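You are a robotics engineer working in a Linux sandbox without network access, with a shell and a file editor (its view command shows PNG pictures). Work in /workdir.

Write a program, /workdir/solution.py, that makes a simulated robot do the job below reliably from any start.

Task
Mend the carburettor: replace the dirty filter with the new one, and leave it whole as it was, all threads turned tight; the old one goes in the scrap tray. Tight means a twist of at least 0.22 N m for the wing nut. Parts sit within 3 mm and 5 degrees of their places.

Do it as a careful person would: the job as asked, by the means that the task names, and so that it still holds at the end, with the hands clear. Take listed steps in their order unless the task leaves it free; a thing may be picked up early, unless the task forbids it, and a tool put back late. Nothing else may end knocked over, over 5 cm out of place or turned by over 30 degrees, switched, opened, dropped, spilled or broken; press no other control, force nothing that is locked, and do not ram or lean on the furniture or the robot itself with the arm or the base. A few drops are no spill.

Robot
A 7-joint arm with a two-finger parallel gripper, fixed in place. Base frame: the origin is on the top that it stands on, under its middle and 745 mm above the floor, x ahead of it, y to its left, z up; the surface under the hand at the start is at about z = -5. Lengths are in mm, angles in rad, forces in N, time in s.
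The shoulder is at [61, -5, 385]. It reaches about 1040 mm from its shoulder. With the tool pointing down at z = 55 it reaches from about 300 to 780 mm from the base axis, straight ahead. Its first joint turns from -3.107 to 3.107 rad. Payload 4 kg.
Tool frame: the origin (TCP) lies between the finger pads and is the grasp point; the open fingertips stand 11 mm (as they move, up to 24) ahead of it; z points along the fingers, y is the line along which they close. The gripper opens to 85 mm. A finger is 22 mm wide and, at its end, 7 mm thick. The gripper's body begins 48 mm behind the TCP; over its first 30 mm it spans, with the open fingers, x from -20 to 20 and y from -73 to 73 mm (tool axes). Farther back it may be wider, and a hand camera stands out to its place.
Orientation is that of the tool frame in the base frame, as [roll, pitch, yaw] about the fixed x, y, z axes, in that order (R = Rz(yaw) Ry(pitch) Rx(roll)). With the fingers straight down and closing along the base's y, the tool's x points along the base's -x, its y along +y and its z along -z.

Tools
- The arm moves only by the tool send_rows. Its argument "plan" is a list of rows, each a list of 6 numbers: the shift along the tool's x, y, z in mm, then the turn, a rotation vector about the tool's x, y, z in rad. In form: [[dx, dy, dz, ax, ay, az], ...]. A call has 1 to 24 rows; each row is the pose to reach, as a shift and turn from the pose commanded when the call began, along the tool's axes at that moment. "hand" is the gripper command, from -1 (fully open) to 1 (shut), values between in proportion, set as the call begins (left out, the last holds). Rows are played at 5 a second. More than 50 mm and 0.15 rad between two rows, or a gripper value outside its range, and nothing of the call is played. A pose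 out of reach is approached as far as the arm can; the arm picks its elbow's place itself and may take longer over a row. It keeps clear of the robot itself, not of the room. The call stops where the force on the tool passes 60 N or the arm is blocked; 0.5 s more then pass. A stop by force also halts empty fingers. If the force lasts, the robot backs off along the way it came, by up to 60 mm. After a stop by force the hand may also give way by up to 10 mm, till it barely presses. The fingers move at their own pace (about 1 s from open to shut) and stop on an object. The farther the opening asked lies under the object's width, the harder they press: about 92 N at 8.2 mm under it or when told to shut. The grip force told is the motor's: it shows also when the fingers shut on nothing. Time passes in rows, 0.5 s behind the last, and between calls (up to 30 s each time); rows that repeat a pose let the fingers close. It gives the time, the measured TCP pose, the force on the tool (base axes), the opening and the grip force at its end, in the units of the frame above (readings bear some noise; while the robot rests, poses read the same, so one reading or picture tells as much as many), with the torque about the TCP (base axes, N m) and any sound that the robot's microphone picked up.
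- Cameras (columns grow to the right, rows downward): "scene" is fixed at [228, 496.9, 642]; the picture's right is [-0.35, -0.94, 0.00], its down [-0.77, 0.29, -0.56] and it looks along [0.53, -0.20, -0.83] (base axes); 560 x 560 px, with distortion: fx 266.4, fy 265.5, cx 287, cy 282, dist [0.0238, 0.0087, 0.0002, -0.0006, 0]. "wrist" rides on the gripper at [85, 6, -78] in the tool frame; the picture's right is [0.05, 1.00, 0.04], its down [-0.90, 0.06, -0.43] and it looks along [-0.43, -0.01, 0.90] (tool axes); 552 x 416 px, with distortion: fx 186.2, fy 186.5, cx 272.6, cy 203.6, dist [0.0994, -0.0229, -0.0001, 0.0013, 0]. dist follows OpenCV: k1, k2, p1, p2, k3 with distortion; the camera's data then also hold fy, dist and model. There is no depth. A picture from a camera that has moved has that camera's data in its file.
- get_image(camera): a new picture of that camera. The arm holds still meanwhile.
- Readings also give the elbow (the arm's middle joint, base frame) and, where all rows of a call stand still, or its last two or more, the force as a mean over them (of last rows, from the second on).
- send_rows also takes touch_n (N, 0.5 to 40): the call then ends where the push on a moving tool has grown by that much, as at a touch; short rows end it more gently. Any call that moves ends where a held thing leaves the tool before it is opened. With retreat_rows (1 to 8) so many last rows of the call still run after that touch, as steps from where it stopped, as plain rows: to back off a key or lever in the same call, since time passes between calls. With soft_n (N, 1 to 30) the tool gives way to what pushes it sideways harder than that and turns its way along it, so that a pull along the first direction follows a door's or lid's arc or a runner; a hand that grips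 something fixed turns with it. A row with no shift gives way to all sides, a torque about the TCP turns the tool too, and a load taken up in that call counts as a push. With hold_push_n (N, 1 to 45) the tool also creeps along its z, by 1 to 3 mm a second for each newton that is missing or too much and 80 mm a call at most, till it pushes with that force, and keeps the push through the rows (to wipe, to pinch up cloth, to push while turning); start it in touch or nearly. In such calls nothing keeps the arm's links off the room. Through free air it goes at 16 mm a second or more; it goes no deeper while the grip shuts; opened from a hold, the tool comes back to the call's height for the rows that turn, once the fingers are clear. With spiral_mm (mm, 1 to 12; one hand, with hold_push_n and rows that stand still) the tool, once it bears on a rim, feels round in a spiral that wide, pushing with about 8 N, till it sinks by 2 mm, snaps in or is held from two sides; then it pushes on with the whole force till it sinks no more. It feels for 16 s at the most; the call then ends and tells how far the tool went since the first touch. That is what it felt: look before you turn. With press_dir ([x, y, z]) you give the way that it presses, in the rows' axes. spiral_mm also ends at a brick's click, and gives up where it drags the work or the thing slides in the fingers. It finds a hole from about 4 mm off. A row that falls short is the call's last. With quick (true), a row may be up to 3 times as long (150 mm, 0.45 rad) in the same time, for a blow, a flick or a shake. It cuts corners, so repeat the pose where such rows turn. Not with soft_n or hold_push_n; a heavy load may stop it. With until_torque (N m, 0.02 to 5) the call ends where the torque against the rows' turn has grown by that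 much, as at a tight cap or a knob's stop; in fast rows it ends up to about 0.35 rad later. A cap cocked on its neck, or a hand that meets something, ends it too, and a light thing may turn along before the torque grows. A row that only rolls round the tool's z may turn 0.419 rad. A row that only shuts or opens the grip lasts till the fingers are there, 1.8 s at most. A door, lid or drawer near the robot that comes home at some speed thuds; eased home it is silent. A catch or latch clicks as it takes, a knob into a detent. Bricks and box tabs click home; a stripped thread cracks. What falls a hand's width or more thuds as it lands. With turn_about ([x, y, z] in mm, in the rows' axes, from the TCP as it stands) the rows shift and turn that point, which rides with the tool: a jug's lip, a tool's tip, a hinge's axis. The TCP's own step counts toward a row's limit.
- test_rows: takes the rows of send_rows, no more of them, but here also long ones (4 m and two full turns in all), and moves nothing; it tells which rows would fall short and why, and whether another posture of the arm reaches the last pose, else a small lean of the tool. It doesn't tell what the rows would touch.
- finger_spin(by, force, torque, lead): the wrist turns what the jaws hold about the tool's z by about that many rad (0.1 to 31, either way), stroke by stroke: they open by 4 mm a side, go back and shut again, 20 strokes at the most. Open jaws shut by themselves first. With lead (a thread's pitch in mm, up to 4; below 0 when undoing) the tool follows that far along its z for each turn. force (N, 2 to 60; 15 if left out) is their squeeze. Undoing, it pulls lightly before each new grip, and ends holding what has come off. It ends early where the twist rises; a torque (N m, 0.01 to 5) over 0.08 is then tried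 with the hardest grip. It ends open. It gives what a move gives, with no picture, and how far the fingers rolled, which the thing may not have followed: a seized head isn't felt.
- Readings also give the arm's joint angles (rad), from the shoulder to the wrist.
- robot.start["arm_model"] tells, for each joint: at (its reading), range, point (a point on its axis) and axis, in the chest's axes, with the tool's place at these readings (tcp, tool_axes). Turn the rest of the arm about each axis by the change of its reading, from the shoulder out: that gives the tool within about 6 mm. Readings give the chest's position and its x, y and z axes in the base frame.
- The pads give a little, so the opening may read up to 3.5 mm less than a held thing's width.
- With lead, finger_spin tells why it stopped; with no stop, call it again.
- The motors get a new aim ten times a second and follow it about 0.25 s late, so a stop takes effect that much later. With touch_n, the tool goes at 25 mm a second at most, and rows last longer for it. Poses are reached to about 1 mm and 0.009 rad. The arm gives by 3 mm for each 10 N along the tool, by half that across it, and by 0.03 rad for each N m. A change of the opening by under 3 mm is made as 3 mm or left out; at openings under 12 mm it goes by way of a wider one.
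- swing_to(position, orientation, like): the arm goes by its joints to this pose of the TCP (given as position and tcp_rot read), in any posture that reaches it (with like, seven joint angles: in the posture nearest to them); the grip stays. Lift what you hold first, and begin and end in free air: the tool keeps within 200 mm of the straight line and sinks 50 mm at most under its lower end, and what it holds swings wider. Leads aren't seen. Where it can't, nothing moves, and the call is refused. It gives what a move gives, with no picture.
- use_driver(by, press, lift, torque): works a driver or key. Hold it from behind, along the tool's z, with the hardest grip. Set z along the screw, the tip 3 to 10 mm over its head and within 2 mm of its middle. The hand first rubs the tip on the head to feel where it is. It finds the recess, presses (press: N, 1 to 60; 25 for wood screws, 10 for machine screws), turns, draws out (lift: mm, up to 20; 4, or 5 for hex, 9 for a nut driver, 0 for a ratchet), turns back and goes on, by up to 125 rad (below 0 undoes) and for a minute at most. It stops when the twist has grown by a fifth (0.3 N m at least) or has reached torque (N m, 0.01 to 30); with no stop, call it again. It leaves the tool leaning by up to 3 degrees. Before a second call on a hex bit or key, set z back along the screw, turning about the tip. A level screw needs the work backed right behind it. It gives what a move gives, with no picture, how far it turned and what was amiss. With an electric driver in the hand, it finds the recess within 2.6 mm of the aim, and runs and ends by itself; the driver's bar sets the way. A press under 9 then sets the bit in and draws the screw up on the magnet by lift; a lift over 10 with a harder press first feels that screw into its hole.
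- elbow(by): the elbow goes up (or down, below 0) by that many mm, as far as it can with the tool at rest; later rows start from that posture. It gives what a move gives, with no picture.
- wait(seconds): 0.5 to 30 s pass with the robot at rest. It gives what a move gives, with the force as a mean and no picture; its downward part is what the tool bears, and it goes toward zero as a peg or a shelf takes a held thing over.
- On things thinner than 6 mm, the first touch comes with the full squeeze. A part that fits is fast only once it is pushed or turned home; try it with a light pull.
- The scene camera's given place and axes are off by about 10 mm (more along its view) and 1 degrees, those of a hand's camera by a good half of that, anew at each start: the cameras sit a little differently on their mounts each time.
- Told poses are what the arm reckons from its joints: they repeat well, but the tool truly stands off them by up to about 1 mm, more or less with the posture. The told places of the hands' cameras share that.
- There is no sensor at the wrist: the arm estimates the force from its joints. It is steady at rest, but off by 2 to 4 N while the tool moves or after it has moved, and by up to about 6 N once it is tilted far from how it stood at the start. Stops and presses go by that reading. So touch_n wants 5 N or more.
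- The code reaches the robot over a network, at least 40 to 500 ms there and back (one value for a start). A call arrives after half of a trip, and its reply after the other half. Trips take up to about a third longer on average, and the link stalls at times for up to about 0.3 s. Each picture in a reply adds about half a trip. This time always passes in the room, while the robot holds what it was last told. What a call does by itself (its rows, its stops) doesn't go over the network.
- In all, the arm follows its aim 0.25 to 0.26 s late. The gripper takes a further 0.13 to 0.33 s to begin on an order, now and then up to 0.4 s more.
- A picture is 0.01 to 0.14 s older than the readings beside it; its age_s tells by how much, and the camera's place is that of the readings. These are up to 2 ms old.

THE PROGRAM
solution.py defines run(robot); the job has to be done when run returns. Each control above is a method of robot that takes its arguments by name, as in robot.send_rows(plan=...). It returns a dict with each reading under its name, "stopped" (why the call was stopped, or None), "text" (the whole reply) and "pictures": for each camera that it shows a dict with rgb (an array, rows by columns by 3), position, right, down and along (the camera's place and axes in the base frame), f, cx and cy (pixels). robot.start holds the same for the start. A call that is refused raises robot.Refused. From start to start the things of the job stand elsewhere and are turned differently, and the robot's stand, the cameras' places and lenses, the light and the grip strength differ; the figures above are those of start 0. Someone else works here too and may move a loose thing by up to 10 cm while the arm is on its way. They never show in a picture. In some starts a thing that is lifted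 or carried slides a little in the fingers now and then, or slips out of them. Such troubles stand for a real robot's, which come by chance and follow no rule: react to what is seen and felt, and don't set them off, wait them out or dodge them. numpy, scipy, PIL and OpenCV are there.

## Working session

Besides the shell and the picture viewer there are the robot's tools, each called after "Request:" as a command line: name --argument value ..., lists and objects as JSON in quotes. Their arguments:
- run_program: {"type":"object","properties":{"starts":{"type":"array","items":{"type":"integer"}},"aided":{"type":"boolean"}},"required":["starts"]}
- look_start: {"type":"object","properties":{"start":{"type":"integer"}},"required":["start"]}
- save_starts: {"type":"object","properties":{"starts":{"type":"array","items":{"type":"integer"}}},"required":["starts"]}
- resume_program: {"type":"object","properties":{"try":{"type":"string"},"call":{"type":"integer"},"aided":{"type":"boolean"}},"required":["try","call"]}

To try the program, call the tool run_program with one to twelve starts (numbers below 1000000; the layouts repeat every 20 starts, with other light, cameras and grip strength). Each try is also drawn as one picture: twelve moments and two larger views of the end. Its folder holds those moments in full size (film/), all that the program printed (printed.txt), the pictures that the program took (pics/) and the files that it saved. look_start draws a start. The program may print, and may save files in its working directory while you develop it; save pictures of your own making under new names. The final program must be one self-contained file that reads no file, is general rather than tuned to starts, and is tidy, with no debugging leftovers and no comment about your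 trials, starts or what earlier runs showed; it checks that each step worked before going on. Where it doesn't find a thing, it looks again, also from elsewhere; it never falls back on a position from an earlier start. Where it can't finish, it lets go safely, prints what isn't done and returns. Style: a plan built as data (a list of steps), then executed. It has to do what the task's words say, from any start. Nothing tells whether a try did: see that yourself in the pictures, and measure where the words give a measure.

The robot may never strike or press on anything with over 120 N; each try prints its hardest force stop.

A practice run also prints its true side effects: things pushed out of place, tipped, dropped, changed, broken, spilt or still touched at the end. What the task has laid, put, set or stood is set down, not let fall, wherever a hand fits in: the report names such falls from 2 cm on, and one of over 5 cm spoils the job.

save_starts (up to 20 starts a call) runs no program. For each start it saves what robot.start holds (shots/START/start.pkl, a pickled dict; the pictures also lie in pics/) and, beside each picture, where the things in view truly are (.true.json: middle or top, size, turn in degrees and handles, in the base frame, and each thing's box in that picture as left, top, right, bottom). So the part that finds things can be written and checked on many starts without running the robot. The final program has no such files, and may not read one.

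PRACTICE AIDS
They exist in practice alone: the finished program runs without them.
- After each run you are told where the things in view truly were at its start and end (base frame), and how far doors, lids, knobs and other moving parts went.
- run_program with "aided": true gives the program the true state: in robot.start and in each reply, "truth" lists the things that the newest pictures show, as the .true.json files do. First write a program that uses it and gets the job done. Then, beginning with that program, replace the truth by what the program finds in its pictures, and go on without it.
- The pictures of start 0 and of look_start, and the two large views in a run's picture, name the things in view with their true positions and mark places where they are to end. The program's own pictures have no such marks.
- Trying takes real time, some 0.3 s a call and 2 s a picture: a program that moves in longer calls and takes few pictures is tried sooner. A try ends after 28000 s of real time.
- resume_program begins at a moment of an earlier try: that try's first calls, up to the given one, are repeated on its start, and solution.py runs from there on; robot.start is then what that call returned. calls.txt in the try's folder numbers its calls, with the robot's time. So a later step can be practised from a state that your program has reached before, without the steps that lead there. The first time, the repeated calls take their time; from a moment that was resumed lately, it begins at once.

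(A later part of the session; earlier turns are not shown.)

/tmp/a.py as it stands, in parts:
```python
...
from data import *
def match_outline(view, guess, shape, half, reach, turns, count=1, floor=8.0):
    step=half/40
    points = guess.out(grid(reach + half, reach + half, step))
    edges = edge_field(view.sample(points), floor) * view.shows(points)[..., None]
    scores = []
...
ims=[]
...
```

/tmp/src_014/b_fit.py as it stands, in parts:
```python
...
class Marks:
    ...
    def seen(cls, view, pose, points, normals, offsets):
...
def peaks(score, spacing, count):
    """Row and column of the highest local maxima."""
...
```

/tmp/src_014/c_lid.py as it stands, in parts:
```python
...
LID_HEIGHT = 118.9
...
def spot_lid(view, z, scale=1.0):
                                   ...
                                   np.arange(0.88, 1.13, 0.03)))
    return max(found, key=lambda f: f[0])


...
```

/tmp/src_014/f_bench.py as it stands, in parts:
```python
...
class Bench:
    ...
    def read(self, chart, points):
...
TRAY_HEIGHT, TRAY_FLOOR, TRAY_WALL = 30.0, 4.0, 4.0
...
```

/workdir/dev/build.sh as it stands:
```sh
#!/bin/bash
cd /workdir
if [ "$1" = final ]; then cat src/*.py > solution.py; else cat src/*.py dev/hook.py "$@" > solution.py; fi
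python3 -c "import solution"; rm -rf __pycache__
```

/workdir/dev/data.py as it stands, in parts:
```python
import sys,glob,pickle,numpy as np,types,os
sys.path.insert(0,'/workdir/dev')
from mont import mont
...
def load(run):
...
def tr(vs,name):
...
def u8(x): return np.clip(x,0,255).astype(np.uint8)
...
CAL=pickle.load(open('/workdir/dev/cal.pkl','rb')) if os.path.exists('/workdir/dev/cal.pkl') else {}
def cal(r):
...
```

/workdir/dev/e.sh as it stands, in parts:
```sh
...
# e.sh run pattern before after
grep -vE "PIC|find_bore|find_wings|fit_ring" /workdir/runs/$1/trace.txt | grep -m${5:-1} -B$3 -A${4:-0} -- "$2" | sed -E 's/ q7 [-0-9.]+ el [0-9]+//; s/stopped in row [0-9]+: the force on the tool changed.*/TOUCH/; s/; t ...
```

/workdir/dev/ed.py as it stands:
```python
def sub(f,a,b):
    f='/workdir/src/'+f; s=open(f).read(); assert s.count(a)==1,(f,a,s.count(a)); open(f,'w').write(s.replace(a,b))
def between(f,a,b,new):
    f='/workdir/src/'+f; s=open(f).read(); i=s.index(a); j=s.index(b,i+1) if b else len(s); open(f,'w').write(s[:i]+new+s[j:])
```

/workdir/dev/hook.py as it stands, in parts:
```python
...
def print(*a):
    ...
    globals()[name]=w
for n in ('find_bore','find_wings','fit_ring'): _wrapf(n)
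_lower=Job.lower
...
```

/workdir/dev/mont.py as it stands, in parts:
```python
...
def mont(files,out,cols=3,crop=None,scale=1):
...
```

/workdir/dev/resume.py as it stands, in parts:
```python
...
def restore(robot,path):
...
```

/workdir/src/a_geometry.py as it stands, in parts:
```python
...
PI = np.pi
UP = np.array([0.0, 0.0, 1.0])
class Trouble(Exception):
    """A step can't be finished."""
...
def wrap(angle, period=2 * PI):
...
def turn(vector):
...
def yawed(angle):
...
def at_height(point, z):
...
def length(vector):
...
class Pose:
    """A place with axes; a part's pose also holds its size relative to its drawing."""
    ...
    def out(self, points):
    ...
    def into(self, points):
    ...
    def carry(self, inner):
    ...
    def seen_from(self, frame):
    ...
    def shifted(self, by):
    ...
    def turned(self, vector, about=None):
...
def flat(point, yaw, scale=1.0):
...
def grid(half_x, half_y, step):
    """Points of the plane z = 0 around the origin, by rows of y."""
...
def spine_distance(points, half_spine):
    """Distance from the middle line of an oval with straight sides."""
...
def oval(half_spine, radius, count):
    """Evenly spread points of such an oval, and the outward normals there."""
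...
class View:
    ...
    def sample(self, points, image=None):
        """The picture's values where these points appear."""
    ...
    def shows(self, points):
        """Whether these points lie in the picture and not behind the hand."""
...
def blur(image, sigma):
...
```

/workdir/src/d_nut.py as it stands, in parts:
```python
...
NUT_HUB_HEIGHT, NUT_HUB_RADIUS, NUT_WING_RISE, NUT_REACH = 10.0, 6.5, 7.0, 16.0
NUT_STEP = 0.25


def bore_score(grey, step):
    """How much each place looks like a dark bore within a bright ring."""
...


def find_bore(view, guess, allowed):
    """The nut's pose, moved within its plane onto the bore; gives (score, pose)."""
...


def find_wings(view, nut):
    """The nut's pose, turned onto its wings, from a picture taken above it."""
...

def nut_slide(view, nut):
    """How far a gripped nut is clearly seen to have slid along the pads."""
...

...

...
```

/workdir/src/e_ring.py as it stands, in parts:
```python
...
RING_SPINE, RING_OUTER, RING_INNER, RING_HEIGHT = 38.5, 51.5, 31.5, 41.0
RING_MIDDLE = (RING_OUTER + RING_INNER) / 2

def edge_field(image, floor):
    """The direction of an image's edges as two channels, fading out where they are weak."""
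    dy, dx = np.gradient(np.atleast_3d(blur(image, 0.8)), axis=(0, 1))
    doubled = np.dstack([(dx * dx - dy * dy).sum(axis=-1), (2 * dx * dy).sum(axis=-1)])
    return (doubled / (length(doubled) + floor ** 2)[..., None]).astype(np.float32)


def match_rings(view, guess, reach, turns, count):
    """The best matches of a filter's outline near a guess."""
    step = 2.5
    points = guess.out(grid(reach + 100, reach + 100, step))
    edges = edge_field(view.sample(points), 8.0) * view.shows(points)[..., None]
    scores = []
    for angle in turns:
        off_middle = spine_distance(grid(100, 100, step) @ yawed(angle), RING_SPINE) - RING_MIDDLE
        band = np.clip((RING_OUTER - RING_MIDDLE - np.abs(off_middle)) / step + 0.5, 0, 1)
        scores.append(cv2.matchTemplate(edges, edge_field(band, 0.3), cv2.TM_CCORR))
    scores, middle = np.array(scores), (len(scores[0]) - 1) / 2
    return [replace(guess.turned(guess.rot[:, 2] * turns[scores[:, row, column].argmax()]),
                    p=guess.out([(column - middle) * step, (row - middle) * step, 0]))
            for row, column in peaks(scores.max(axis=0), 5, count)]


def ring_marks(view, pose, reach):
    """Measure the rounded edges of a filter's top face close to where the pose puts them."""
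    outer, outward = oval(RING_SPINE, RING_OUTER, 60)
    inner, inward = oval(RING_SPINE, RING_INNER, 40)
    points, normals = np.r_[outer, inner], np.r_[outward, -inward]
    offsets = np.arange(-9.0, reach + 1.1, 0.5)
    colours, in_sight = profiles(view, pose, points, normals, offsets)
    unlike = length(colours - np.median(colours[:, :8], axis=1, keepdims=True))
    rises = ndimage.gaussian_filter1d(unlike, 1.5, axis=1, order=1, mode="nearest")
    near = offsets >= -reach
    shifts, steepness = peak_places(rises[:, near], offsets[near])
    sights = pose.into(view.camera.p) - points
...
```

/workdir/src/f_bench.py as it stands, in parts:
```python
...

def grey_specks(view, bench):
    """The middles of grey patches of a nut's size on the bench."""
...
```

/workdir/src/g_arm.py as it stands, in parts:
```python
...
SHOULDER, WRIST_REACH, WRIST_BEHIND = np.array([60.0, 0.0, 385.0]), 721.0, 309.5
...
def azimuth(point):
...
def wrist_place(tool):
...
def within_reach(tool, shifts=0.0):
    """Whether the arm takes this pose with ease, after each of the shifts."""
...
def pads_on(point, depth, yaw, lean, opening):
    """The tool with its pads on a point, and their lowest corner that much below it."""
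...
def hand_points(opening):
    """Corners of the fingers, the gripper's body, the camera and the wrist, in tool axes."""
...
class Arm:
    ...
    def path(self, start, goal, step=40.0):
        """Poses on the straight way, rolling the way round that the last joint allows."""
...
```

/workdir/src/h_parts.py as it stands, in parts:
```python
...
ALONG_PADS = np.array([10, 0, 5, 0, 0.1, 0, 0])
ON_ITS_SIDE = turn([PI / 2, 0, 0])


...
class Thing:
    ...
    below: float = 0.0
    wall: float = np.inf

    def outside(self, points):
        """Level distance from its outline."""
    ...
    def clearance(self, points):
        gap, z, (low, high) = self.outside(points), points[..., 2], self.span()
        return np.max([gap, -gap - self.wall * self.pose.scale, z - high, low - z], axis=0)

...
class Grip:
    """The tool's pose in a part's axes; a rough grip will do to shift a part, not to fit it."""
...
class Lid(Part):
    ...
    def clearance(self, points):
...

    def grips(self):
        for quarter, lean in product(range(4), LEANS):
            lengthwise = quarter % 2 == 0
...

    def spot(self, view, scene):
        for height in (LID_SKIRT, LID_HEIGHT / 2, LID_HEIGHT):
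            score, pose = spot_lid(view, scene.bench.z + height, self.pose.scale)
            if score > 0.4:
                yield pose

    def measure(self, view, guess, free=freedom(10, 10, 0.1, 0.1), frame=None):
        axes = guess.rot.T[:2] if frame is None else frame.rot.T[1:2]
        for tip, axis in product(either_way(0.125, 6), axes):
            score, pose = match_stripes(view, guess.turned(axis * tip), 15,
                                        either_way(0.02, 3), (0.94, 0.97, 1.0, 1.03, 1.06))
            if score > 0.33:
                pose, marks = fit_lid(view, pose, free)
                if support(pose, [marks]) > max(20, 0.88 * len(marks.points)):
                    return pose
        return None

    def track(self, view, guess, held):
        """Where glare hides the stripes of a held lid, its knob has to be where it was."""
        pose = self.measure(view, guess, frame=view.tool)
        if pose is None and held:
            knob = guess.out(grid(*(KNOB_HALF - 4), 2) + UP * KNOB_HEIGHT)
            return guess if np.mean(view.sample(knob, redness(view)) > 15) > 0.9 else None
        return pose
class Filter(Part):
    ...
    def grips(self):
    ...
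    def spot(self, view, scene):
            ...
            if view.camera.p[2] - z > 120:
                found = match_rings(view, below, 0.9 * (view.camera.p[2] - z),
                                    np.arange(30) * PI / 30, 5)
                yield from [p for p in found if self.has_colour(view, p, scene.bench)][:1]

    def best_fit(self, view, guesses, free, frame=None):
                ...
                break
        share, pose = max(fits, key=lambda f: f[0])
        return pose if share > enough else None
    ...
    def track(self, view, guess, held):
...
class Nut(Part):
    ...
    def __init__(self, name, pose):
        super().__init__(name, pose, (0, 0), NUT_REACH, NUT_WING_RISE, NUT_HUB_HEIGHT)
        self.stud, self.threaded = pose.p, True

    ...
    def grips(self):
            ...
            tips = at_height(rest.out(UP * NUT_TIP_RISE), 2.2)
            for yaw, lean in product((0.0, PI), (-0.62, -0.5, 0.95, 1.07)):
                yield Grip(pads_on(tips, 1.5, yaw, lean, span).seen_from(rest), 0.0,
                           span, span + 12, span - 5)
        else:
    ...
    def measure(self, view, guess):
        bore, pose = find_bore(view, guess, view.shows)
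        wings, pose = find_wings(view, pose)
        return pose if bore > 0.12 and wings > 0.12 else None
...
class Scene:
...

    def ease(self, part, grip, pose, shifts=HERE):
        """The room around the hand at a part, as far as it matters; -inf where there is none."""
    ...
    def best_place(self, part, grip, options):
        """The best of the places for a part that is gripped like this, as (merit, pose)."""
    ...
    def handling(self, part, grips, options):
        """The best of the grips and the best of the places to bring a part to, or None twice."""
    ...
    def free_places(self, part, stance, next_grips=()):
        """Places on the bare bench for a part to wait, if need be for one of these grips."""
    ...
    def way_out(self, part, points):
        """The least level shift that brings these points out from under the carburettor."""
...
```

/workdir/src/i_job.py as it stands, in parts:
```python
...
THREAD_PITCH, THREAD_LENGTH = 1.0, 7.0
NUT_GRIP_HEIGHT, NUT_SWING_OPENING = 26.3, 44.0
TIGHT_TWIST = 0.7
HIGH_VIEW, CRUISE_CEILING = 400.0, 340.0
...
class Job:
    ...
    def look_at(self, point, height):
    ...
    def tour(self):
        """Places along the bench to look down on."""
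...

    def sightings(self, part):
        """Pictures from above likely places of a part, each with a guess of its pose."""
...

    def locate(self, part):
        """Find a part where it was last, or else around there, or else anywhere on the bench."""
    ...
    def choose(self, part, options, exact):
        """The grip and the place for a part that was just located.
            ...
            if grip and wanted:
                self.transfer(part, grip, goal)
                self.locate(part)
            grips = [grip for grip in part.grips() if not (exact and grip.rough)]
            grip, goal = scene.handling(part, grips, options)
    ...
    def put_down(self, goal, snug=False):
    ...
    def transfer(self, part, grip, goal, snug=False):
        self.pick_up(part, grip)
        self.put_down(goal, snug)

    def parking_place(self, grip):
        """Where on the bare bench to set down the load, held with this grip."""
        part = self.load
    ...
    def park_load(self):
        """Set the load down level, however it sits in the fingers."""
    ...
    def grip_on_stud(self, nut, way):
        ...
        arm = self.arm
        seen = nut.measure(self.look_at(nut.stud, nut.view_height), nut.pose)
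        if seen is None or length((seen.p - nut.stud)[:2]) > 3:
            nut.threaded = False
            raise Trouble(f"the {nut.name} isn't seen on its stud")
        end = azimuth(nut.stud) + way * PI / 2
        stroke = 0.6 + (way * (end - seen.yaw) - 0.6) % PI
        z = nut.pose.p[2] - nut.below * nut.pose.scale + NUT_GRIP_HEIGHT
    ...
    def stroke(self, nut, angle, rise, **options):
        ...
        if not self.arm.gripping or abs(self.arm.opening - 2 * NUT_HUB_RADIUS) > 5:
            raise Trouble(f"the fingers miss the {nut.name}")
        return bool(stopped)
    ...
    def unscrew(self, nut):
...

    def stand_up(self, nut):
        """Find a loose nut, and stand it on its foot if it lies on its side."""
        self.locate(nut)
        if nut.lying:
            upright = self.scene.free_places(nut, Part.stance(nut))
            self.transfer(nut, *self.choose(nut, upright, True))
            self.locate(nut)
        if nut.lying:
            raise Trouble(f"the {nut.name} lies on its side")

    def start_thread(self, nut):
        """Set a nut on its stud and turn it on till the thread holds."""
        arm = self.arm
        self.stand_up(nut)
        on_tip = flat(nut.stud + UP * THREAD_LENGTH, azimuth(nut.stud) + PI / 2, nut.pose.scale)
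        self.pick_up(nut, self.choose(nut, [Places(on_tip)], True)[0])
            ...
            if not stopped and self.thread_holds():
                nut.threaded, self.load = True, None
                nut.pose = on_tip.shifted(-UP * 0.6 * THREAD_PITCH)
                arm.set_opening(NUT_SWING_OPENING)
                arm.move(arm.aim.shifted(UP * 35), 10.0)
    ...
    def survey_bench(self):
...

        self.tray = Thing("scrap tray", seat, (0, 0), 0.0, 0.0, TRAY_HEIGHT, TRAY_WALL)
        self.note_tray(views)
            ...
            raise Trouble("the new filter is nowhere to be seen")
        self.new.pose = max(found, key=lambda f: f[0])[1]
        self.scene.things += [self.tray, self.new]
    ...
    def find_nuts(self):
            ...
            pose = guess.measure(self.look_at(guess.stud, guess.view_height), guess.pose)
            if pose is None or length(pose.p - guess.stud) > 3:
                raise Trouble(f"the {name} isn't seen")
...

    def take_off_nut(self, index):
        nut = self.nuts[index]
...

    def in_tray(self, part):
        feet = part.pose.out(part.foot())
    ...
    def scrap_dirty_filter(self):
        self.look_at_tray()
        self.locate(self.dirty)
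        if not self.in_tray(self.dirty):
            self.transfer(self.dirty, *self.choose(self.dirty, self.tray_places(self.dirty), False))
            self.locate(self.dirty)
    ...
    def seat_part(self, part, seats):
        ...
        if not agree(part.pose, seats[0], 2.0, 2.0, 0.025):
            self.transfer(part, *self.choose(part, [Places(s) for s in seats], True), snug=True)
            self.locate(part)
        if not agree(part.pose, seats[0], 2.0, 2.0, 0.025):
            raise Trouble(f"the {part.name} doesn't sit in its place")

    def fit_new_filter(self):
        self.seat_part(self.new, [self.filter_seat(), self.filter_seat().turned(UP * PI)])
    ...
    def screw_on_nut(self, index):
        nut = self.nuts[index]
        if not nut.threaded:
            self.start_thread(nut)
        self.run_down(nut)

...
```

View /tmp/m.png

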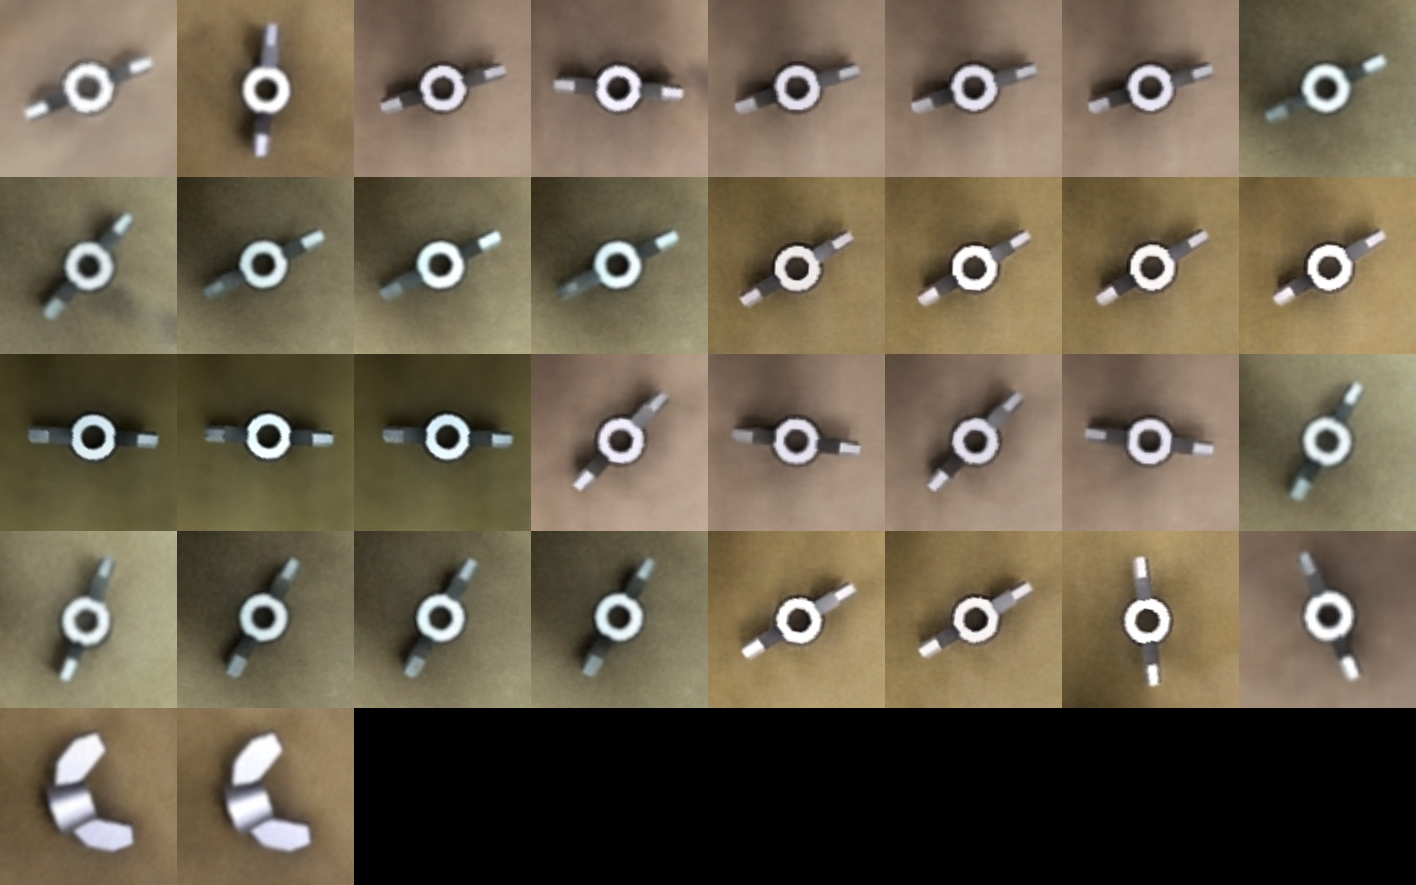

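```bash
cd /workdir && sed -n '1,/^ims=\[\]/p' /tmp/a.py | sed 's/count=1, floor=8.0):/count=1, floor=8.0, step=0.5):/; /step=half\/40/d' > /tmp/mo.py && cat > /tmp/b.py <<'E'
exec(open('/tmp/mo.py').read())
R=[]
for run in sorted(glob.glob('runs/01[0-5]*')):
    if '/workdir/'+run in CAL: vs,L,_=cal('/workdir/'+run)
    else: vs=load(run)
    for i,v in enumerate(vs):
        for t in tr(v,'wing nut'):
            c=np.array(t['centre'])+[0,0,1.5]; d=v.camera.p-c
            if c[2]>80 and length(d[:2])<35 and d[2]<160 and v.opening>80:
                g=flat(c,0)
                a=match_outline(v,g,side,20,12,np.arange(36)*PI/18)[0]; b=match_outline(v,g,top,20,12,np.arange(60)*PI/60)[0]
                bo,p=find_bore(v,g,v.shows); wi,p=find_wings(v,p)
                e=[np.degrees(wrap(q.yaw-np.radians(t['yaw']),PI)) for q in (b[1],p)]
                R.append([a[0],b[0],bo,wi,length((b[1].p-p.p)[:2]),*np.abs(e)])
                if b[0]<0.4 or max(np.abs(e))>8 or R[-1][4]>0.8:
                    print(run[5:],i,np.array(R[-1]),d); ims.append(u8(v.sample(g.out(grid(22,22,0.25))))[::-1].copy())
R=np.array(R); print(len(R)); print(np.percentile(R,[0,10,50,90,100],axis=0))
if ims: mont(ims,'/tmp/m.png',8)
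E
python3 /tmp/b.py
```

```text
012_start6 5 [0.24 0.37 0.17 0.28 0.56 2.   0.  ] [ -4.65  23.48 138.9 ]
013_start2 5 [0.26 0.37 0.28 0.26 0.56 3.   2.  ] [-24.56  -3.46 135.7 ]
014_start2 5 [0.26 0.39 0.29 0.25 0.71 3.   0.  ] [-23.88  -3.09 135.82]
014_start3 8 [0.26 0.48 0.72 0.37 0.9  0.   2.  ] [-17.16 -15.   129.66]
014_start6 5 [0.26 0.39 0.22 0.32 0.56 2.   0.  ] [ -4.41  24.63 138.58]
130
[[0.22 0.37 0.17 0.25 0.   0.   0.  ]
 [0.24 0.46 0.29 0.33 0.25 0.   0.  ]
 [0.29 0.58 0.48 0.45 0.5  1.   0.  ]
 [0.33 0.7  0.76 0.59 0.71 3.   1.  ]
 [0.38 0.74 0.95 0.72 0.9  6.   3.  ]]
```

```bash
cd /workdir && cat > /tmp/c.py <<'E'
exec(open('/tmp/mo.py').read())
import time
for run in sorted(glob.glob('runs/01[45]*')):
    vs=load(run); n=0
    for i,v in enumerate(vs):
        ts=[t for t in tr(v,'wing nut') if t['centre'][2]<30]
        if not ts or v.opening<80: continue
        z=ts[0]['centre'][2]; h=v.camera.p[2]-z
        ts=[t for t in ts if length((v.camera.p-t['centre'])[:2])<0.7*h and v.shows(np.array([t['centre']]))[0]]
        if not ts or h<150: continue
        n+=1
        if n>5: break
        g=flat(at_height(v.camera.p,z),0); t0=time.time()
        f=sorted(match_outline(v,g,side,20,0.8*h,np.arange(24)*PI/12,20,step=1.0)+match_outline(v,g,top,20,0.8*h,np.arange(12)*PI/12,20,step=1.0),key=lambda f:-f[0])
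        for t in ts:
            k=[j for j,(s,p) in enumerate(f) if length((p.p-t['centre'])[:2])<10]
            fa=[s for s,p in f if all(length((p.p-t['centre'])[:2])>20 for t in tr(v,'wing nut'))]
            print(run[5:],i,'h %d off %d'%(h,length((v.camera.p-t['centre'])[:2])),t['tilt'],'rank',k[:1],'%.2f'%(f[k[0]][0] if k else 0),'false %.2f'%fa[0],'%.1fs'%(time.time()-t0))
E
python3 /tmp/c.py
```

```text
014_start0 21 h 176 off 0 0 rank [0] 0.58 false 0.39 0.4s
014_start0 22 h 244 off 114 0 rank [0] 0.60 false 0.45 0.5s
014_start0 24 h 286 off 22 90 rank [0] 0.74 false 0.52 0.9s
014_start0 25 h 281 off 168 0 rank [0] 0.59 false 0.43 0.9s
014_start0 32 h 323 off 138 90 rank [0] 0.71 false 0.51 0.9s
014_start1 26 h 277 off 146 0 rank [1] 0.46 false 0.42 0.8s
014_start1 26 h 277 off 167 0 rank [0] 0.47 false 0.42 0.8s
014_start1 33 h 319 off 217 0 rank [0] 0.51 false 0.49 0.9s
014_start1 33 h 319 off 207 0 rank [2] 0.49 false 0.49 0.9s
014_start1 34 h 281 off 146 0 rank [0] 0.53 false 0.51 0.8s
014_start1 34 h 281 off 170 0 rank [24] 0.39 false 0.51 0.8s
014_start1 41 h 320 off 218 0 rank [0] 0.53 false 0.51 0.9s
014_start1 41 h 320 off 208 0 rank [2] 0.49 false 0.51 0.9s
014_start1 62 h 282 off 146 0 rank [1] 0.49 false 0.50 0.8s
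014_start1 62 h 282 off 170 0 rank [3] 0.46 false 0.50 0.8s
014_start2 20 h 150 off 1 0 rank [0] 0.56 false 0.37 0.3s
014_start2 26 h 150 off 14 0 rank [0] 0.58 false 0.39 0.3s
014_start2 27 h 216 off 0 0 rank [0] 0.50 false 0.43 0.4s
014_start2 28 h 280 off 154 0 rank [0] 0.56 false 0.48 0.8s
014_start2 35 h 258 off 125 0 rank [0] 0.51 false 0.45 0.5s
014_start3 25 h 216 off 0 0 rank [0] 0.71 false 0.48 0.4s
014_start3 25 h 216 off 133 0 rank [1] 0.57 false 0.48 0.4s
014_start3 26 h 277 off 146 0 rank [0] 0.55 false 0.43 0.8s
014_start3 26 h 277 off 171 0 rank [1] 0.52 false 0.43 0.8s
014_start3 33 h 321 off 201 0 rank [0] 0.58 false 0.49 0.9s
014_start3 34 h 280 off 147 0 rank [1] 0.54 false 0.53 0.8s
014_start3 34 h 280 off 171 0 rank [0] 0.58 false 0.53 0.8s
014_start3 41 h 321 off 201 0 rank [0] 0.55 false 0.50 0.9s
014_start4 21 h 174 off 0 0 rank [0] 0.58 false 0.44 0.4s
014_start4 26 h 216 off 1 0 rank [1] 0.52 false 0.39 0.4s
014_start4 26 h 216 off 73 0 rank [0] 0.53 false 0.39 0.4s
014_start4 27 h 279 off 184 0 rank [1] 0.51 false 0.42 0.8s
014_start4 35 h 283 off 183 0 rank [2] 0.51 false 0.53 0.8s
014_start4 49 h 283 off 185 0 rank [1] 0.51 false 0.55 0.9s
014_start6 20 h 150 off 0 0 rank [0] 0.53 false 0.42 0.3s
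014_start6 25 h 265 off 0 0 rank [1] 0.55 false 0.48 0.5s
014_start6 25 h 265 off 72 0 rank [0] 0.58 false 0.48 0.5s
014_start6 26 h 283 off 171 0 rank [0] 0.57 false 0.43 0.9s
014_start6 32 h 194 off 124 0 rank [0] 0.55 false 0.43 0.4s
014_start6 34 h 286 off 172 0 rank [1] 0.53 false 0.52 0.9s
015_start0 0 h 318 off 0 90 rank [0] 0.76 false 0.46 0.9s
```

```bash
cd /workdir && cp -r src /tmp/src_015 && cat > /tmp/ed1.py <<'E'
import sys; sys.path.insert(0,'/workdir/dev')
from ed import *
# generic outline matcher
between('e_ring.py','def edge_field','def ring_marks','''def ring_shape(points):
    return RING_OUTER - RING_MIDDLE - np.abs(spine_distance(points, RING_SPINE) - RING_MIDDLE)


''')
s=open('/workdir/src/b_fit.py').read().rstrip('\n')+'''


def edge_field(image, floor):
    """The direction of an image's edges as two channels, fading out where they are weak."""
    dy, dx = np.gradient(np.atleast_3d(blur(image, 0.8)), axis=(0, 1))
    doubled = np.dstack([(dx * dx - dy * dy).sum(axis=-1), (2 * dx * dy).sum(axis=-1)])
    return (doubled / (length(doubled) + floor ** 2)[..., None]).astype(np.float32)


def match_outline(view, plane, shape, size, step, reach, turns):
    """The best matches of a shape on a plane, as (score, pose).

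    The shape tells how deep points lie within it; size is its radius.
    """
    points = plane.out(grid(reach + size, reach + size, step))
    edges = edge_field(view.sample(points), 8.0) * view.shows(points)[..., None]
    scores = []
    for angle in turns:
        inside = np.clip(shape(grid(size, size, step) @ yawed(angle)) / step + 0.5, 0, 1)
        outline = edge_field(inside, 0.3)
        scores.append(cv2.matchTemplate(edges, outline, cv2.TM_CCORR) / length(outline).sum())
    best, angles = np.max(scores, axis=0), turns[np.argmax(scores, axis=0)]
    middle = (len(best) - 1) / 2
    return [(best[row, column],
             replace(plane.turned(UP * angles[row, column]),
                     p=plane.out([(column - middle) * step, (row - middle) * step, 0])))
            for row, column in peaks(best, 5, 6)]


def best_of(scored):
    return max(scored, key=lambda entry: entry[0])

'''
open('/workdir/src/b_fit.py','w').write(s)
sub('c_lid.py','return max(found, key=lambda f: f[0])','return best_of(found)')
sub('h_parts.py','max(fits, key=lambda f: f[0])','best_of(fits)')
sub('i_job.py','max(found, key=lambda f: f[0])[1]','best_of(found)[1]')
sub('h_parts.py','''                found = match_rings(view, below, 0.9 * (view.camera.p[2] - z),
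                                    np.arange(30) * PI / 30, 5)
                yield from [p for p in found if''','''                found = match_outline(view, below, ring_shape, 100, 2.5,
                                      0.9 * (view.camera.p[2] - z), np.arange(30) * PI / 30)
                yield from [p for _, p in found if''')
# nut
between('d_nut.py','NUT_STEP = 0.25','def bore_score','''NUT_TIP_RISE, NUT_GRIP_HEIGHT = 3.5, 26.3
NUT_STEP = 0.25


def nut_stance(lying, scale):
    if lying:
        return Pose(UP * NUT_HUB_RADIUS * scale, turn([PI / 2, 0, 0]), scale)
    return Pose(UP * NUT_HUB_HEIGHT * scale, scale=scale)


def upright_shape(points):
    wings = np.minimum(15.5 - np.abs(points[..., 0]), 1.5 - np.abs(points[..., 1]))
    return np.minimum(np.maximum(6 - length(points), wings), length(points) - 3)


def lying_shape(points):
    x, z = np.abs(points[..., 0]), -points[..., 1]
    low = np.interp(x, [6, 6.4, 11.5, 15], [-10.3, -7.3, -4.7, 0.8])
    high = np.interp(x, [5.4, 10, 15], [0, 7.2, 6.2])
    return np.min([z - low, high - z, 15 - x], axis=0)


def match_nuts(view, floor, scale, lying, step, reach):
    """The best matches of a nut on the floor around a point, as (score, pose)."""
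    stance = nut_stance(lying, scale)
    shape, period = (lying_shape, 2 * PI) if lying else (upright_shape, PI)
    found = match_outline(view, flat(floor + stance.p, 0.0, scale), shape, 20, step, reach,
                          np.arange(0, period, 0.21 * step ** 2))
    return [(score, replace(pose, rot=pose.rot @ stance.rot)) for score, pose in found]


''')
between('d_nut.py','def find_bore','def nut_slide','''def find_bore(view, guess, reach):
    """The nut's pose, moved within its plane onto the bore; gives (score, pose)."""
    points = guess.out(grid(reach + 5, reach + 5, NUT_STEP))
    score = blur(bore_score(np.log(view.sample(points)[..., 2] + 20), NUT_STEP), 1.0)
    score *= view.shows(points) & (length(points - guess.p) < reach)
    cell = np.unravel_index(score.argmax(), score.shape)
    return score[cell], replace(guess, p=points[cell])


''')
between('f_bench.py','def grey_specks',None,'')
s=open('/workdir/src/f_bench.py').read().rstrip('\n')+'\n\n'; open('/workdir/src/f_bench.py','w').write(s)
sub('h_parts.py','ON_ITS_SIDE = turn([PI / 2, 0, 0])\n','')
between('h_parts.py','        self.stud, self.threaded','    def grips(self):\n        """Across','''        self.stud = pose.p

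    @property
    def lying(self):
        return self.pose.tilt > PI / 4

    def at_stud(self, pose):
        return length((pose.p - self.stud) * [1, 1, 0.1]) < 3.5 and pose.tilt < PI / 4

    def stance(self):
        return nut_stance(self.lying, self.pose.scale)

''')
between('h_parts.py','''    def spot(self, view, scene):
        places = grey''','''    def track(self, view, guess, held):
        """It counts''','''    def spot(self, view, scene):
        scale, found = self.pose.scale, []
        for height, lying in product((0, LID_HEIGHT), (False, True)):
            floor = at_height(view.camera.p, scene.bench.z + height * scale)
            reach = min(0.8 * length(view.camera.p - floor), 300)
            for score, pose in match_nuts(view, floor, scale, lying, 1.0, reach):
                step = scene.floor(at_height(pose.p, floor[2] + 15), self) - floor[2]
                if score > 0.42 and -3 < step < 12:
                    found.append((length((pose.p - self.pose.p)[:2]) / 3000 - score,
                                  pose.shifted(UP * step)))
        return [pose for _, pose in sorted(found, key=lambda entry: entry[0])[:4]]

    def measure(self, view, guess):
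        floor = guess.p - nut_stance(guess.tilt > PI / 4, guess.scale).p
        (upright, standing), (sideways, lying) = (
            match_nuts(view, floor, guess.scale, way, 0.5, 14)[0] for way in (False, True))
        bore, standing = find_bore(view, standing, 3)
        if sideways > max(upright, 0.52):
            return lying
        least_outline, least_bore = (0.28, 0.1) if self.at_stud(standing) else (0.42, 0.45)
        return standing if upright > least_outline and bore > least_bore else None

''')
sub('h_parts.py','bore, pose = find_bore(view, guess, view.shows)\n        return pose if bore > 0.25','bore, pose = find_bore(view, guess, 10)\n        return pose if bore > 0.25')
# things with a bottom
sub('h_parts.py','''    wall: float = np.inf
''','''    wall: float = np.inf
    bottom: float = -np.inf
''')
sub('h_parts.py','''        return np.max([gap, -gap - self.wall * self.pose.scale, z - high, low - z], axis=0)''','''        hollow = np.minimum(-gap - self.wall * self.pose.scale, z - low - self.bottom)
        return np.max([gap, hollow, z - high, low - z], axis=0)''')
sub('i_job.py','TRAY_HEIGHT, TRAY_WALL)','TRAY_HEIGHT, TRAY_WALL, TRAY_FLOOR)')
sub('h_parts.py','''    def ease(self, part''','''    def floor(self, point, part):
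        """The level of what lies under a point, the part aside."""
        line = point - np.arange(0, point[2] - self.bench.z, 0.25)[:, None] * UP
        gaps = np.min([thing.clearance(line) for thing in self.things if thing is not part], axis=0)
        return line[gaps < 0, 2].max(initial=self.bench.z)

    def ease(self, part''')
# job
sub('i_job.py','NUT_GRIP_HEIGHT, NUT_SWING_OPENING = 26.3, 44.0','NUT_SWING_OPENING = 44.0')
between('i_job.py','    def sightings','    def locate','''    def close_up(self, part):
        """A picture from above a part, or from beside the carburettor if it lies under that."""
        aside = self.scene.way_out(part, part.pose.p + oval(0, 10, 8)[0])
        return self.look_at(part.pose.p + 2.7 * aside, part.view_height)

    def sightings(self, part):
        """Pictures from above likely places of a part, each with a guess of its pose."""
        last, tried = part.pose, []
        views = (self.look_at(point, height) for point, height in
                 [(at_height(last.p, self.scene.bench.z), HIGH_VIEW - 100)]
                 + [(point, HIGH_VIEW - 50) for point in self.tour()])
        if not part.astray:
            yield self.close_up(part), last
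        for view in views:
            for guess in list(part.spot(view, self.scene)):
                if all(length(guess.p - place) > 12 for place in tried):
                    tried.append(guess.p)
                    part.pose = guess
                    with suppress(Trouble):
                        yield self.close_up(part), guess
                    part.pose = last

''')
between('i_job.py','        seen = nut.measure(self.look_at(nut.stud','        end = azimuth','')
sub('i_job.py','(end - seen.yaw)','(end - nut.pose.yaw)')
sub('i_job.py','''            raise Trouble(f"the fingers miss the {nut.name}")''','''            nut.astray = True
            raise Trouble(f"the fingers miss the {nut.name}")''')
sub('i_job.py','                nut.threaded = False\n','')
between('i_job.py','    def stand_up','    def start_thread','''    def stand_up(self, nut):
        upright = self.scene.free_places(nut, nut_stance(False, nut.pose.scale))
        self.transfer(nut, *self.choose(nut, upright, True))
        if nut.lying:
            raise Trouble(f"the {nut.name} lies on its side")

''')
sub('i_job.py','        self.stand_up(nut)\n        on_tip','        on_tip')
sub('i_job.py','''                nut.threaded, self.load = True, None
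                nut.pose = on_tip.shifted(-UP * 0.6 * THREAD_PITCH)
''','''                self.load, nut.pose = None, on_tip.shifted(-UP * 0.6 * THREAD_PITCH)
''')
sub('i_job.py','''        self.put_down(goal, snug)

    def parking''','''        self.put_down(goal, snug)
        self.locate(part)

    def parking''')
sub('i_job.py','''                self.transfer(part, grip, goal)
                self.locate(part)
''','''                self.transfer(part, grip, goal)
''')
between('i_job.py','    def take_off_nut','    def in_tray','''    def lay_aside(self, part):
        """Bring a part that is loose on the carburettor to the bench."""
        self.locate(part)
        if part.pose.p[2] > self.scene.plate.pose.p[2]:
            places = self.scene.free_places(part, part.stance())
            self.transfer(part, *self.choose(part, places, False))
        if part.pose.p[2] > self.scene.plate.pose.p[2]:
            raise Trouble(f"the {part.name} doesn't lie on the bench")

    def take_off_nut(self, index):
        nut = self.nuts[index]
        self.locate(nut)
        if nut.at_stud(nut.pose):
            self.unscrew(nut)
            self.park_load()
        self.lay_aside(nut)

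    def take_off_lid(self):
        self.lay_aside(self.lid)

''')
sub('i_job.py','''False))
            self.locate(self.dirty)
''','''False))
''')
sub('i_job.py','''snug=True)
            self.locate(part)
''','''snug=True)
''')
sub('i_job.py','''doesn't sit in its place")
''','''doesn't sit in its place")
        part.pose = seats[0]
''')
sub('i_job.py','''        if not nut.threaded:
            self.start_thread(nut)
''','''        self.locate(nut)
        if nut.lying:
            self.stand_up(nut)
        if not nut.at_stud(nut.pose):
            self.start_thread(nut)
            self.locate(nut)
        if not nut.at_stud(nut.pose):
            raise Trouble(f"the {nut.name} isn't on its stud")
''')
sub('i_job.py','if pose is None or length(pose.p - guess.stud) > 3:','if pose is None or not guess.at_stud(pose):')
E
python3 /tmp/ed1.py && sed -i "s/for n in ('find_bore','find_wings','fit_ring'): _wrapf(n)/for n in ('find_bore','fit_ring'): _wrapf(n)\n_mn=match_nuts\ndef match_nuts(*a):\n    r=_mn(*a); T('      match_nuts',a[3],a[4],'%.2f'%r[0][0],P(r[0][1])); return r\n_pu=Job.pick_up\ndef w(self,part,grip):\n    T(' * pick_up',part.name,'rough',grip.rough,'cost %.1f'%grip.cost,'tool',P(part.pose.carry(grip.tool))); return _pu(self,part,grip)\nJob.pick_up=w/" dev/hook.py && sed -i 's/PIC|find_bore|find_wings|fit_ring/PIC|find_bore|match_nuts|fit_ring/' dev/e.sh && cat > dev/x1.py <<'E'
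@guarded
def run(robot):
    job=restore(robot,'014_start0/job_183.pkl'); nut=job.nuts[1]; B=job.scene.bench
    nut.astray=True
    job.locate(nut)
    job.stand_up(nut)
E
dev/build.sh dev/resume.py dev/x1.py; cat > /tmp/a.py <<'E'
import sys; sys.path.insert(0,'/workdir/dev')
from data import *
import time
j=pickle.load(open('runs/014_start0/job_183.pkl','rb')); sc=j.scene; sc.plate=sc.things[0]
vs=load('runs/015_start0'); nut=j.nuts[1]
t=time.time(); g=nut.spot(vs[0],sc); print([(p.p,p.tilt) for p in g],time.time()-t)
p=nut.measure(vs[1],g[0]); print(p,np.degrees(p.yaw)); nut.pose=p
up=sc.free_places(nut,nut_stance(False,p.scale)); print(time.time()-t)
grip,goal=sc.handling(nut,[g for g in nut.grips() if not g.rough],up); print(grip,goal,time.time()-t)
E
python3 /tmp/a.py
```

```text
[(array([306.49, 385.  ,   0.23]), np.float64(1.5707963267948963)), (array([300.48, 383.  ,   3.73]), np.float64(0.0)), (array([176.33, 168.74,   0.23]), np.float64(1.5707963267948963)), (array([270.44, 197.77,   3.73]), np.float64(0.0))] 1.6909456253051758
Pose(p=array([306.49, 385.  ,   0.23]), rot=array([[-0.31, -0.  ,  0.95],
       [ 0.95, -0.  ,  0.31],
       [ 0.  ,  1.  ,  0.  ]]), scale=np.float64(1.0012199910948223)) 108.28902327972557
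2.793741464614868
None None 2.8010501861572266
```

```bash
cd /workdir && cat >> /tmp/a.py <<'E'
for g in nut.grips():
    if g.rough: continue
    for nm,pose in (('start',nut.pose),('goal',up[0].pose)):
        tool=pose.carry(g.tool); pts=tool.out(hand_points(g.open_to)); bf=length(pts-tool.p)>60
        print(nm,'z axis',tool.rot[:,2],'x',tool.rot[:,0],'minz %.1f all %.1f'%(pts[bf,2].min()-sc.bench.z,pts[:,2].min()-sc.bench.z),'reach',within_reach(tool),'%d'%length(wrist_place(tool)-SHOULDER),'roll %.2f'%wrap(tool.yaw-azimuth(wrist_place(tool))),'clr %.1f'%sc.clearance(pts,nut))
    print('   best place',sc.best_place(nut,g,up)[0])
print(sc.bench.frame.into(nut.pose.p), np.degrees(sc.bench.frame.yaw))
E
python3 /tmp/a.py | tail -26
```

```text
None None 2.7474071979522705
start z axis [ 0.18 -0.55 -0.81] x [-0.26  0.77 -0.58] minz 23.8 all 1.8 reach True 604 roll 0.65 clr -1.7
goal z axis [-1.   -0.08 -0.  ] x [ 0.08 -1.   -0.  ] minz -54.8 all -54.8 reach False 970 roll -1.81 clr -33.5
   best place -inf
start z axis [ 0.15 -0.46 -0.88] x [-0.28  0.83 -0.48] minz 39.0 all 1.9 reach True 574 roll 0.68 clr 6.3
goal z axis [-0.98 -0.2  -0.  ] x [ 0.2  -0.98 -0.  ] minz -54.8 all -54.8 reach False 976 roll -1.74 clr -33.5
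   best place -inf
start z axis [-0.26  0.77 -0.58] x [-0.18  0.55  0.81] minz 36.1 all 1.5 reach True 405 roll 1.50 clr -4.0
goal z axis [ 0.08 -1.   -0.  ] x [1.   0.08 0.  ] minz -54.8 all -54.8 reach False 853 roll -0.78 clr -33.5
   best place -inf
start z axis [-0.28  0.83 -0.48] x [-0.15  0.46  0.88] minz 28.0 all 1.4 reach True 421 roll 1.56 clr -4.0
goal z axis [ 0.2  -0.98 -0.  ] x [0.98 0.2  0.  ] minz -54.8 all -54.8 reach False 827 roll -0.69 clr -33.5
   best place -inf
start z axis [-0.18  0.55 -0.81] x [ 0.26 -0.77 -0.58] minz 23.8 all 1.8 reach True 389 roll -1.85 clr -4.0
goal z axis [-0.25 -0.97 -0.  ] x [-0.97  0.25 -0.  ] minz -54.8 all -54.8 reach False 913 roll 2.14 clr -33.5
   best place -inf
start z axis [-0.15  0.46 -0.88] x [ 0.28 -0.83 -0.48] minz 39.0 all 1.9 reach True 394 roll -1.94 clr 1.0
goal z axis [-0.36 -0.93 -0.  ] x [-0.93  0.36 -0.  ] minz -54.8 all -54.8 reach False 930 roll 2.06 clr -33.5
   best place -inf
start z axis [ 0.26 -0.77 -0.58] x [ 0.18 -0.55  0.81] minz 36.1 all 1.5 reach False 684 roll -2.57 clr 5.3
goal z axis [-0.97  0.24 -0.  ] x [0.24 0.97 0.  ] minz -54.8 all -54.8 reach False 938 roll 1.12 clr -33.5
   best place -inf
start z axis [ 0.28 -0.83 -0.48] x [ 0.15 -0.46  0.88] minz 28.0 all 1.4 reach False 711 roll -2.58 clr 5.1
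goal z axis [-0.93  0.36 -0.  ] x [0.36 0.93 0.  ] minz -54.8 all -54.8 reach False 921 roll 1.04 clr -33.5
   best place -inf
[-278.37 -122.33    6.51] -49.72553107402194
```

```bash
cd /workdir && python3 - <<'E'
import sys; sys.path.insert(0,'/workdir/dev')
from ed import *
sub('h_parts.py','''            for yaw, lean in product((0.0, PI), (-0.62, -0.5, 0.95, 1.07)):
                yield Grip(pads_on(tips, 1.5, yaw, lean, span).seen_from(rest), 0.0,
                           span, span + 12, span - 5)''','''            for lean in (-0.62, -0.5, 0.95, 1.07):
                tool = pads_on(tips, 1.5, np.copysign(PI / 2, lean), lean, span)
                yield Grip(tool.seen_from(rest), 0.0, span - 3, span + 12, span - 8)''')
E
cat >> /tmp/a.py <<'E'
grips=[g for g in nut.grips() if not g.rough]
wanted = [g for g in grips if sc.best_place(nut, g, up)[1]]
grip,goal=sc.handling(nut,nut.grips(),sc.free_places(nut,nut.stance(),wanted)); print(grip.cost,grip.rough,sc.bench.frame.into(goal.p),time.time()-t)
E
python3 /tmp/a.py | tail -16;  dev/build.sh dev/resume.py dev/x1.py
```

```text
       [ 0.89,  0.46,  0.  ],
       [ 0.  ,  0.  ,  1.  ]]), scale=np.float64(1.0012199910948223)) 3.075324058532715
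start z axis [-0.55 -0.18 -0.81] x [ 0.77  0.26 -0.58] minz 23.8 all 1.8 reach True 625 roll -0.49 clr 21.0
goal z axis [-0.62 -0.53 -0.58] x [-0.44 -0.38  0.81] minz 31.4 all -3.1 reach False 864 roll -2.97 clr -29.4
   best place 141.37703409192045
start z axis [-0.46 -0.15 -0.88] x [ 0.83  0.28 -0.48] minz 39.0 all 1.9 reach True 592 roll -0.51 clr 24.5
goal z axis [-0.67 -0.57 -0.48] x [-0.37 -0.31  0.88] minz 22.4 all -4.2 reach False 892 roll -2.97 clr -26.1
   best place 141.37703409192045
start z axis [-0.77 -0.26 -0.58] x [-0.55 -0.18  0.81] minz 36.1 all 1.5 reach False 711 roll 2.71 clr 6.1
goal z axis [-0.44 -0.38 -0.81] x [ 0.62  0.53 -0.58] minz 23.2 all 1.4 reach False 778 roll 0.19 clr -26.6
   best place 141.36244841496296
start z axis [-0.83 -0.28 -0.48] x [-0.46 -0.15  0.88] minz 28.0 all 1.4 reach False 739 roll 2.72 clr 0.6
goal z axis [-0.37 -0.31 -0.88] x [ 0.67  0.57 -0.48] minz 40.2 all 3.2 reach False 742 roll 0.20 clr -30.1
   best place 141.46475521320062
[-278.37 -122.33    6.51] -49.72553107402194
0.0 False [-264.   -132.      6.51] 12.366871118545532
```

Request:
resume_program --try "014_start0" --call 182 --aided true

```text
start 0: the program ran to its end; ended at 453 s after 29 calls; force stops 0; side effects: none; picture: runs/016_start0/film.png
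truly, at the start (base frame, mm): new filter middle [766.0, 82.0, 16.0], turned -100.0 degrees; air cleaner lid middle [580.0, 251.0, 116.0], turned 130.0 degrees; wing nut middle [617.0, 207.0, 122.0], turned 25.0 degrees; wing nut middle [542.0, 295.0, 122.0], turned 130.0 degrees; dirty filter middle [580.0, 251.0, 88.0], turned 130.0 degrees; scrap tray top [431.0, 445.0, -1.0], turned 113.0 degrees; carburettor leaflet middle [285.0, 111.0, 127.0], turned 128.0 degrees; scrap tray middle [431.0, 445.0, 10.0], turned 113.0 degrees
truly, at the end (base frame, mm): new filter middle [766.0, 82.0, 16.0], turned -100.0 degrees; air cleaner lid middle [580.0, 251.0, 116.0], turned 130.0 degrees; wing nut middle [284.0, 396.0, 3.0], turned 85.0 degrees; wing nut middle [636.0, 94.0, 3.0], turned -75.0 degrees; dirty filter middle [580.0, 251.0, 88.0], turned 130.0 degrees; scrap tray top [431.0, 445.0, -1.0], turned 113.0 degrees; scrap tray middle [431.0, 445.0, 10.0], turned 113.0 degrees; carburettor leaflet middle [285.0, 111.0, 127.0], turned 128.0 degrees
```

```bash
cd /workdir && cut -c1-220 runs/016_start0/trace.txt
```

```text
   c1 look_at/travel/move t 408.1 [253.1 338.6 202. ] y59.8 t14.2 F [1.9, -1.7, 0.4] Mz 0.05 w 85.3 g 0.1 q7 -0.76 el 765
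   c2 <genexpr>/look_at/set_opening t 408.9 [253.1 338.6 201.8] y59.8 t14.1 F [1.9, -1.8, 0.4] Mz 0.06 w 85.3 g 0.0 q7 -0.76 el 763
   c3 PIC 0 <genexpr>/look_at/look
      match_nuts False 1.0 0.47 [217.9 263.9   3.7] y132.4 t0.0
      match_nuts True 1.0 0.77 [307.  385.1   0.2] y108.3 t90.0
      match_nuts False 1.0 0.38 [214.9 268.9 122.8] y84.2 t0.0
      match_nuts True 1.0 0.44 [312.  469.2 119.3] y60.2 t90.0
   c4 look_at/travel/move t 413.9 [229.8 420.8 112.4] y-23.0 t0.1 F [0.0, -0.3, -0.7] Mz -0.01 w 85.3 g 0.1 q7 -1.82 el 686
   c5 look_at/travel/move t 417.3 [230.  420.7  51.8] y-22.9 t0.0 F [-0.3, -2.1, 2.1] Mz 0.06 w 85.3 g 0.1 q7 -1.87 el 645
   c6 PIC 1 close_up/look_at/look
      match_nuts False 0.5 0.31 [301.5 381.6   3.7] y156.4 t0.0
      match_nuts True 0.5 0.81 [306.5 384.6   0.2] y108.3 t90.0
      find_bore -0.00
 * measure right wing nut [306.5 384.6   0.2] y108.3 t90.0 d [-0.5 -0.5  0. ] TRUE [306.0, 385.0, 1.0] y109.0 t90 z[-10.0, 12.0]
 * pick_up right wing nut rough False cost 0.0 tool [312.2 386.4  20.2] y18.3 t28.6
   c7 transfer/pick_up/set_opening t 421.0 [230.  420.7  51.9] y-22.9 t0.0 F [-0.3, -2.0, 2.0] Mz 0.06 w 43.6 g 0.1 q7 -1.87 el 645
   c8 pick_up/travel/move t 422.0 [229.6 420.4  65.3] y-22.9 t0.0 F [0.6, -0.3, 0.8] Mz -0.09 w 43.6 g 0.2 q7 -1.86 el 656
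   c9 pick_up/travel/move t 424.7 [311.7 385.2  65.6] y17.8 t28.7 F [-0.6, 1.9, 0.7] Mz -0.07 w 43.6 g 0.0 q7 -0.82 el 530
   c10 pick_up/travel/move t 425.7 [312.1 386.3  65.6] y17.8 t28.7 F [-0.7, 2.0, 1.4] Mz 0.15 w 43.6 g 0.0 q7 -0.82 el 529
   c11 PIC 2 pick_up/expect_in_place/look
 * track right wing nut [306.5 384.6   0.2] y108.3 t90.0 d [0. 0. 0.] TRUE [306.0, 385.0, 1.0] y109.0 t90 z[-10.0, 12.0]
   c12 stand_up/transfer/pick_up t 430.4 [312.  386.   20.5] y17.8 t28.6 F [-0.3, -0.2, -0.1] Mz -0.16 w 43.6 g 0.0 q7 -0.80 el 498
   c13 PIC 3 pick_up/expect_in_place/look
 * track right wing nut [306.5 384.6   0.2] y108.3 t90.0 d [0. 0. 0.] TRUE [306.0, 385.0, 1.0] y109.0 t90 z[-10.0, 12.0]
   c14 transfer/pick_up/set_opening t 432.4 [311.9 386.8  20.9] y18.1 t28.6 F [-0.3, -0.2, 0.5] Mz -0.06 w 31.3 g 52.1 q7 -0.80 el 498
   c15 transfer/pick_up/feel t 434.7 [311.6 386.9  38.6] y18.1 t28.6 F [-1.1, 0.9, 0.9] Mz -0.03 w 31.3 g 53.0 q7 -0.80 el 511
   c16 PIC 4 pick_up/sense_load/look
 * track right wing nut [306.  385.   17.9] y108.1 t89.9 d [0. 0. 0.] TRUE [306.0, 385.0, 19.0] y109.0 t90 z[7.0, 30.0]
   c17 bring_over/travel/move t 436.0 [311.7 386.9  61.9] y18.1 t28.6 F [-1.1, -0.4, 0.8] Mz -0.19 w 31.3 g 52.9 q7 -0.81 el 528
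   c18 bring_over/travel/move t 440.4 [266.6 405.1  62.1] y-27.2 t61.4 F [-0.3, -3.9, 1.2] Mz 0.54 w 31.3 g 52.7 q7 -2.52 el 481
   c19 PIC 5 bring_over/sense_load/look
 * track right wing nut [285.  395.7  56.2] y62.8 t0.1 d [0. 0. 0.] TRUE [285.0, 396.0, 55.0] y80.0 t1 z[46.0, 64.0]
   c20 put_down/bring_over/move t 441.4 [266.5 405.   62.2] y-27.2 t61.4 F [-0.2, -3.8, 1.1] Mz 0.53 w 31.3 g 53.1 q7 -2.52 el 481
   c21 put_down/bring_over/move t 444.0 [266.5 404.9  22.1] y-27.2 t61.4 F [-0.5, -4.5, 2.8] Mz 0.62 w 31.3 g 52.4 q7 -2.54 el 445
   c22 PIC 6 bring_over/sense_load/look
 * track right wing nut [284.9 395.5  16.2] y62.8 t0.1 d [0. 0. 0.] TRUE [285.0, 396.0, 15.0] y80.0 t1 z[6.0, 24.0]
 * lower right wing nut goal [285.1 395.3   3.7] y62.8 t0.0 tool z 9.6
   c23 put_down/lower/feel t 445.8 [266.5 404.6  15.5] y-27.3 t61.6 F [0.2, -3.8, 2.8] Mz 0.4 w 31.3 g 52.4 q7 -2.55 el 437 stopped in row 6: the force on the tool changed by as much as was aske
   c24 put_down/release/set_opening t 447.0 [266.5 404.6  15.4] y-27.2 t61.6 F [0.5, -3.6, 2.2] Mz 0.39 w 44.3 g 0.1 q7 -2.55 el 437
   c25 put_down/release/move t 448.7 [266.7 404.9  60.5] y-27.3 t61.6 F [-0.2, -4.1, 2.9] Mz 0.56 w 44.3 g 0.2 q7 -2.52 el 478
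   c26 look_at/travel/move t 451.3 [206.7 427.6  61.3] y-20.2 t0.2 F [-0.5, -1.2, 1.4] Mz -0.13 w 44.3 g 0.0 q7 -1.88 el 653
   c27 close_up/look_at/set_opening t 452.7 [206.6 427.6  61.1] y-20.2 t0.2 F [-0.5, -1.2, 1.4] Mz -0.13 w 85.0 g 0.0 q7 -1.88 el 653
   c28 PIC 7 close_up/look_at/look
      match_nuts False 0.5 0.78 [284.4 395.6   9.7] y84.2 t0.0
      match_nuts True 0.5 0.27 [286.9 405.7   6.2] y-92.3 t90.0
      find_bore 0.84
 * measure right wing nut [284.4 395.6   9.7] y84.2 t0.0 d [-0.5  0.5  0. ] TRUE [284.0, 396.0, 3.0] y85.0 t0 z[-5.0, 12.0]
```

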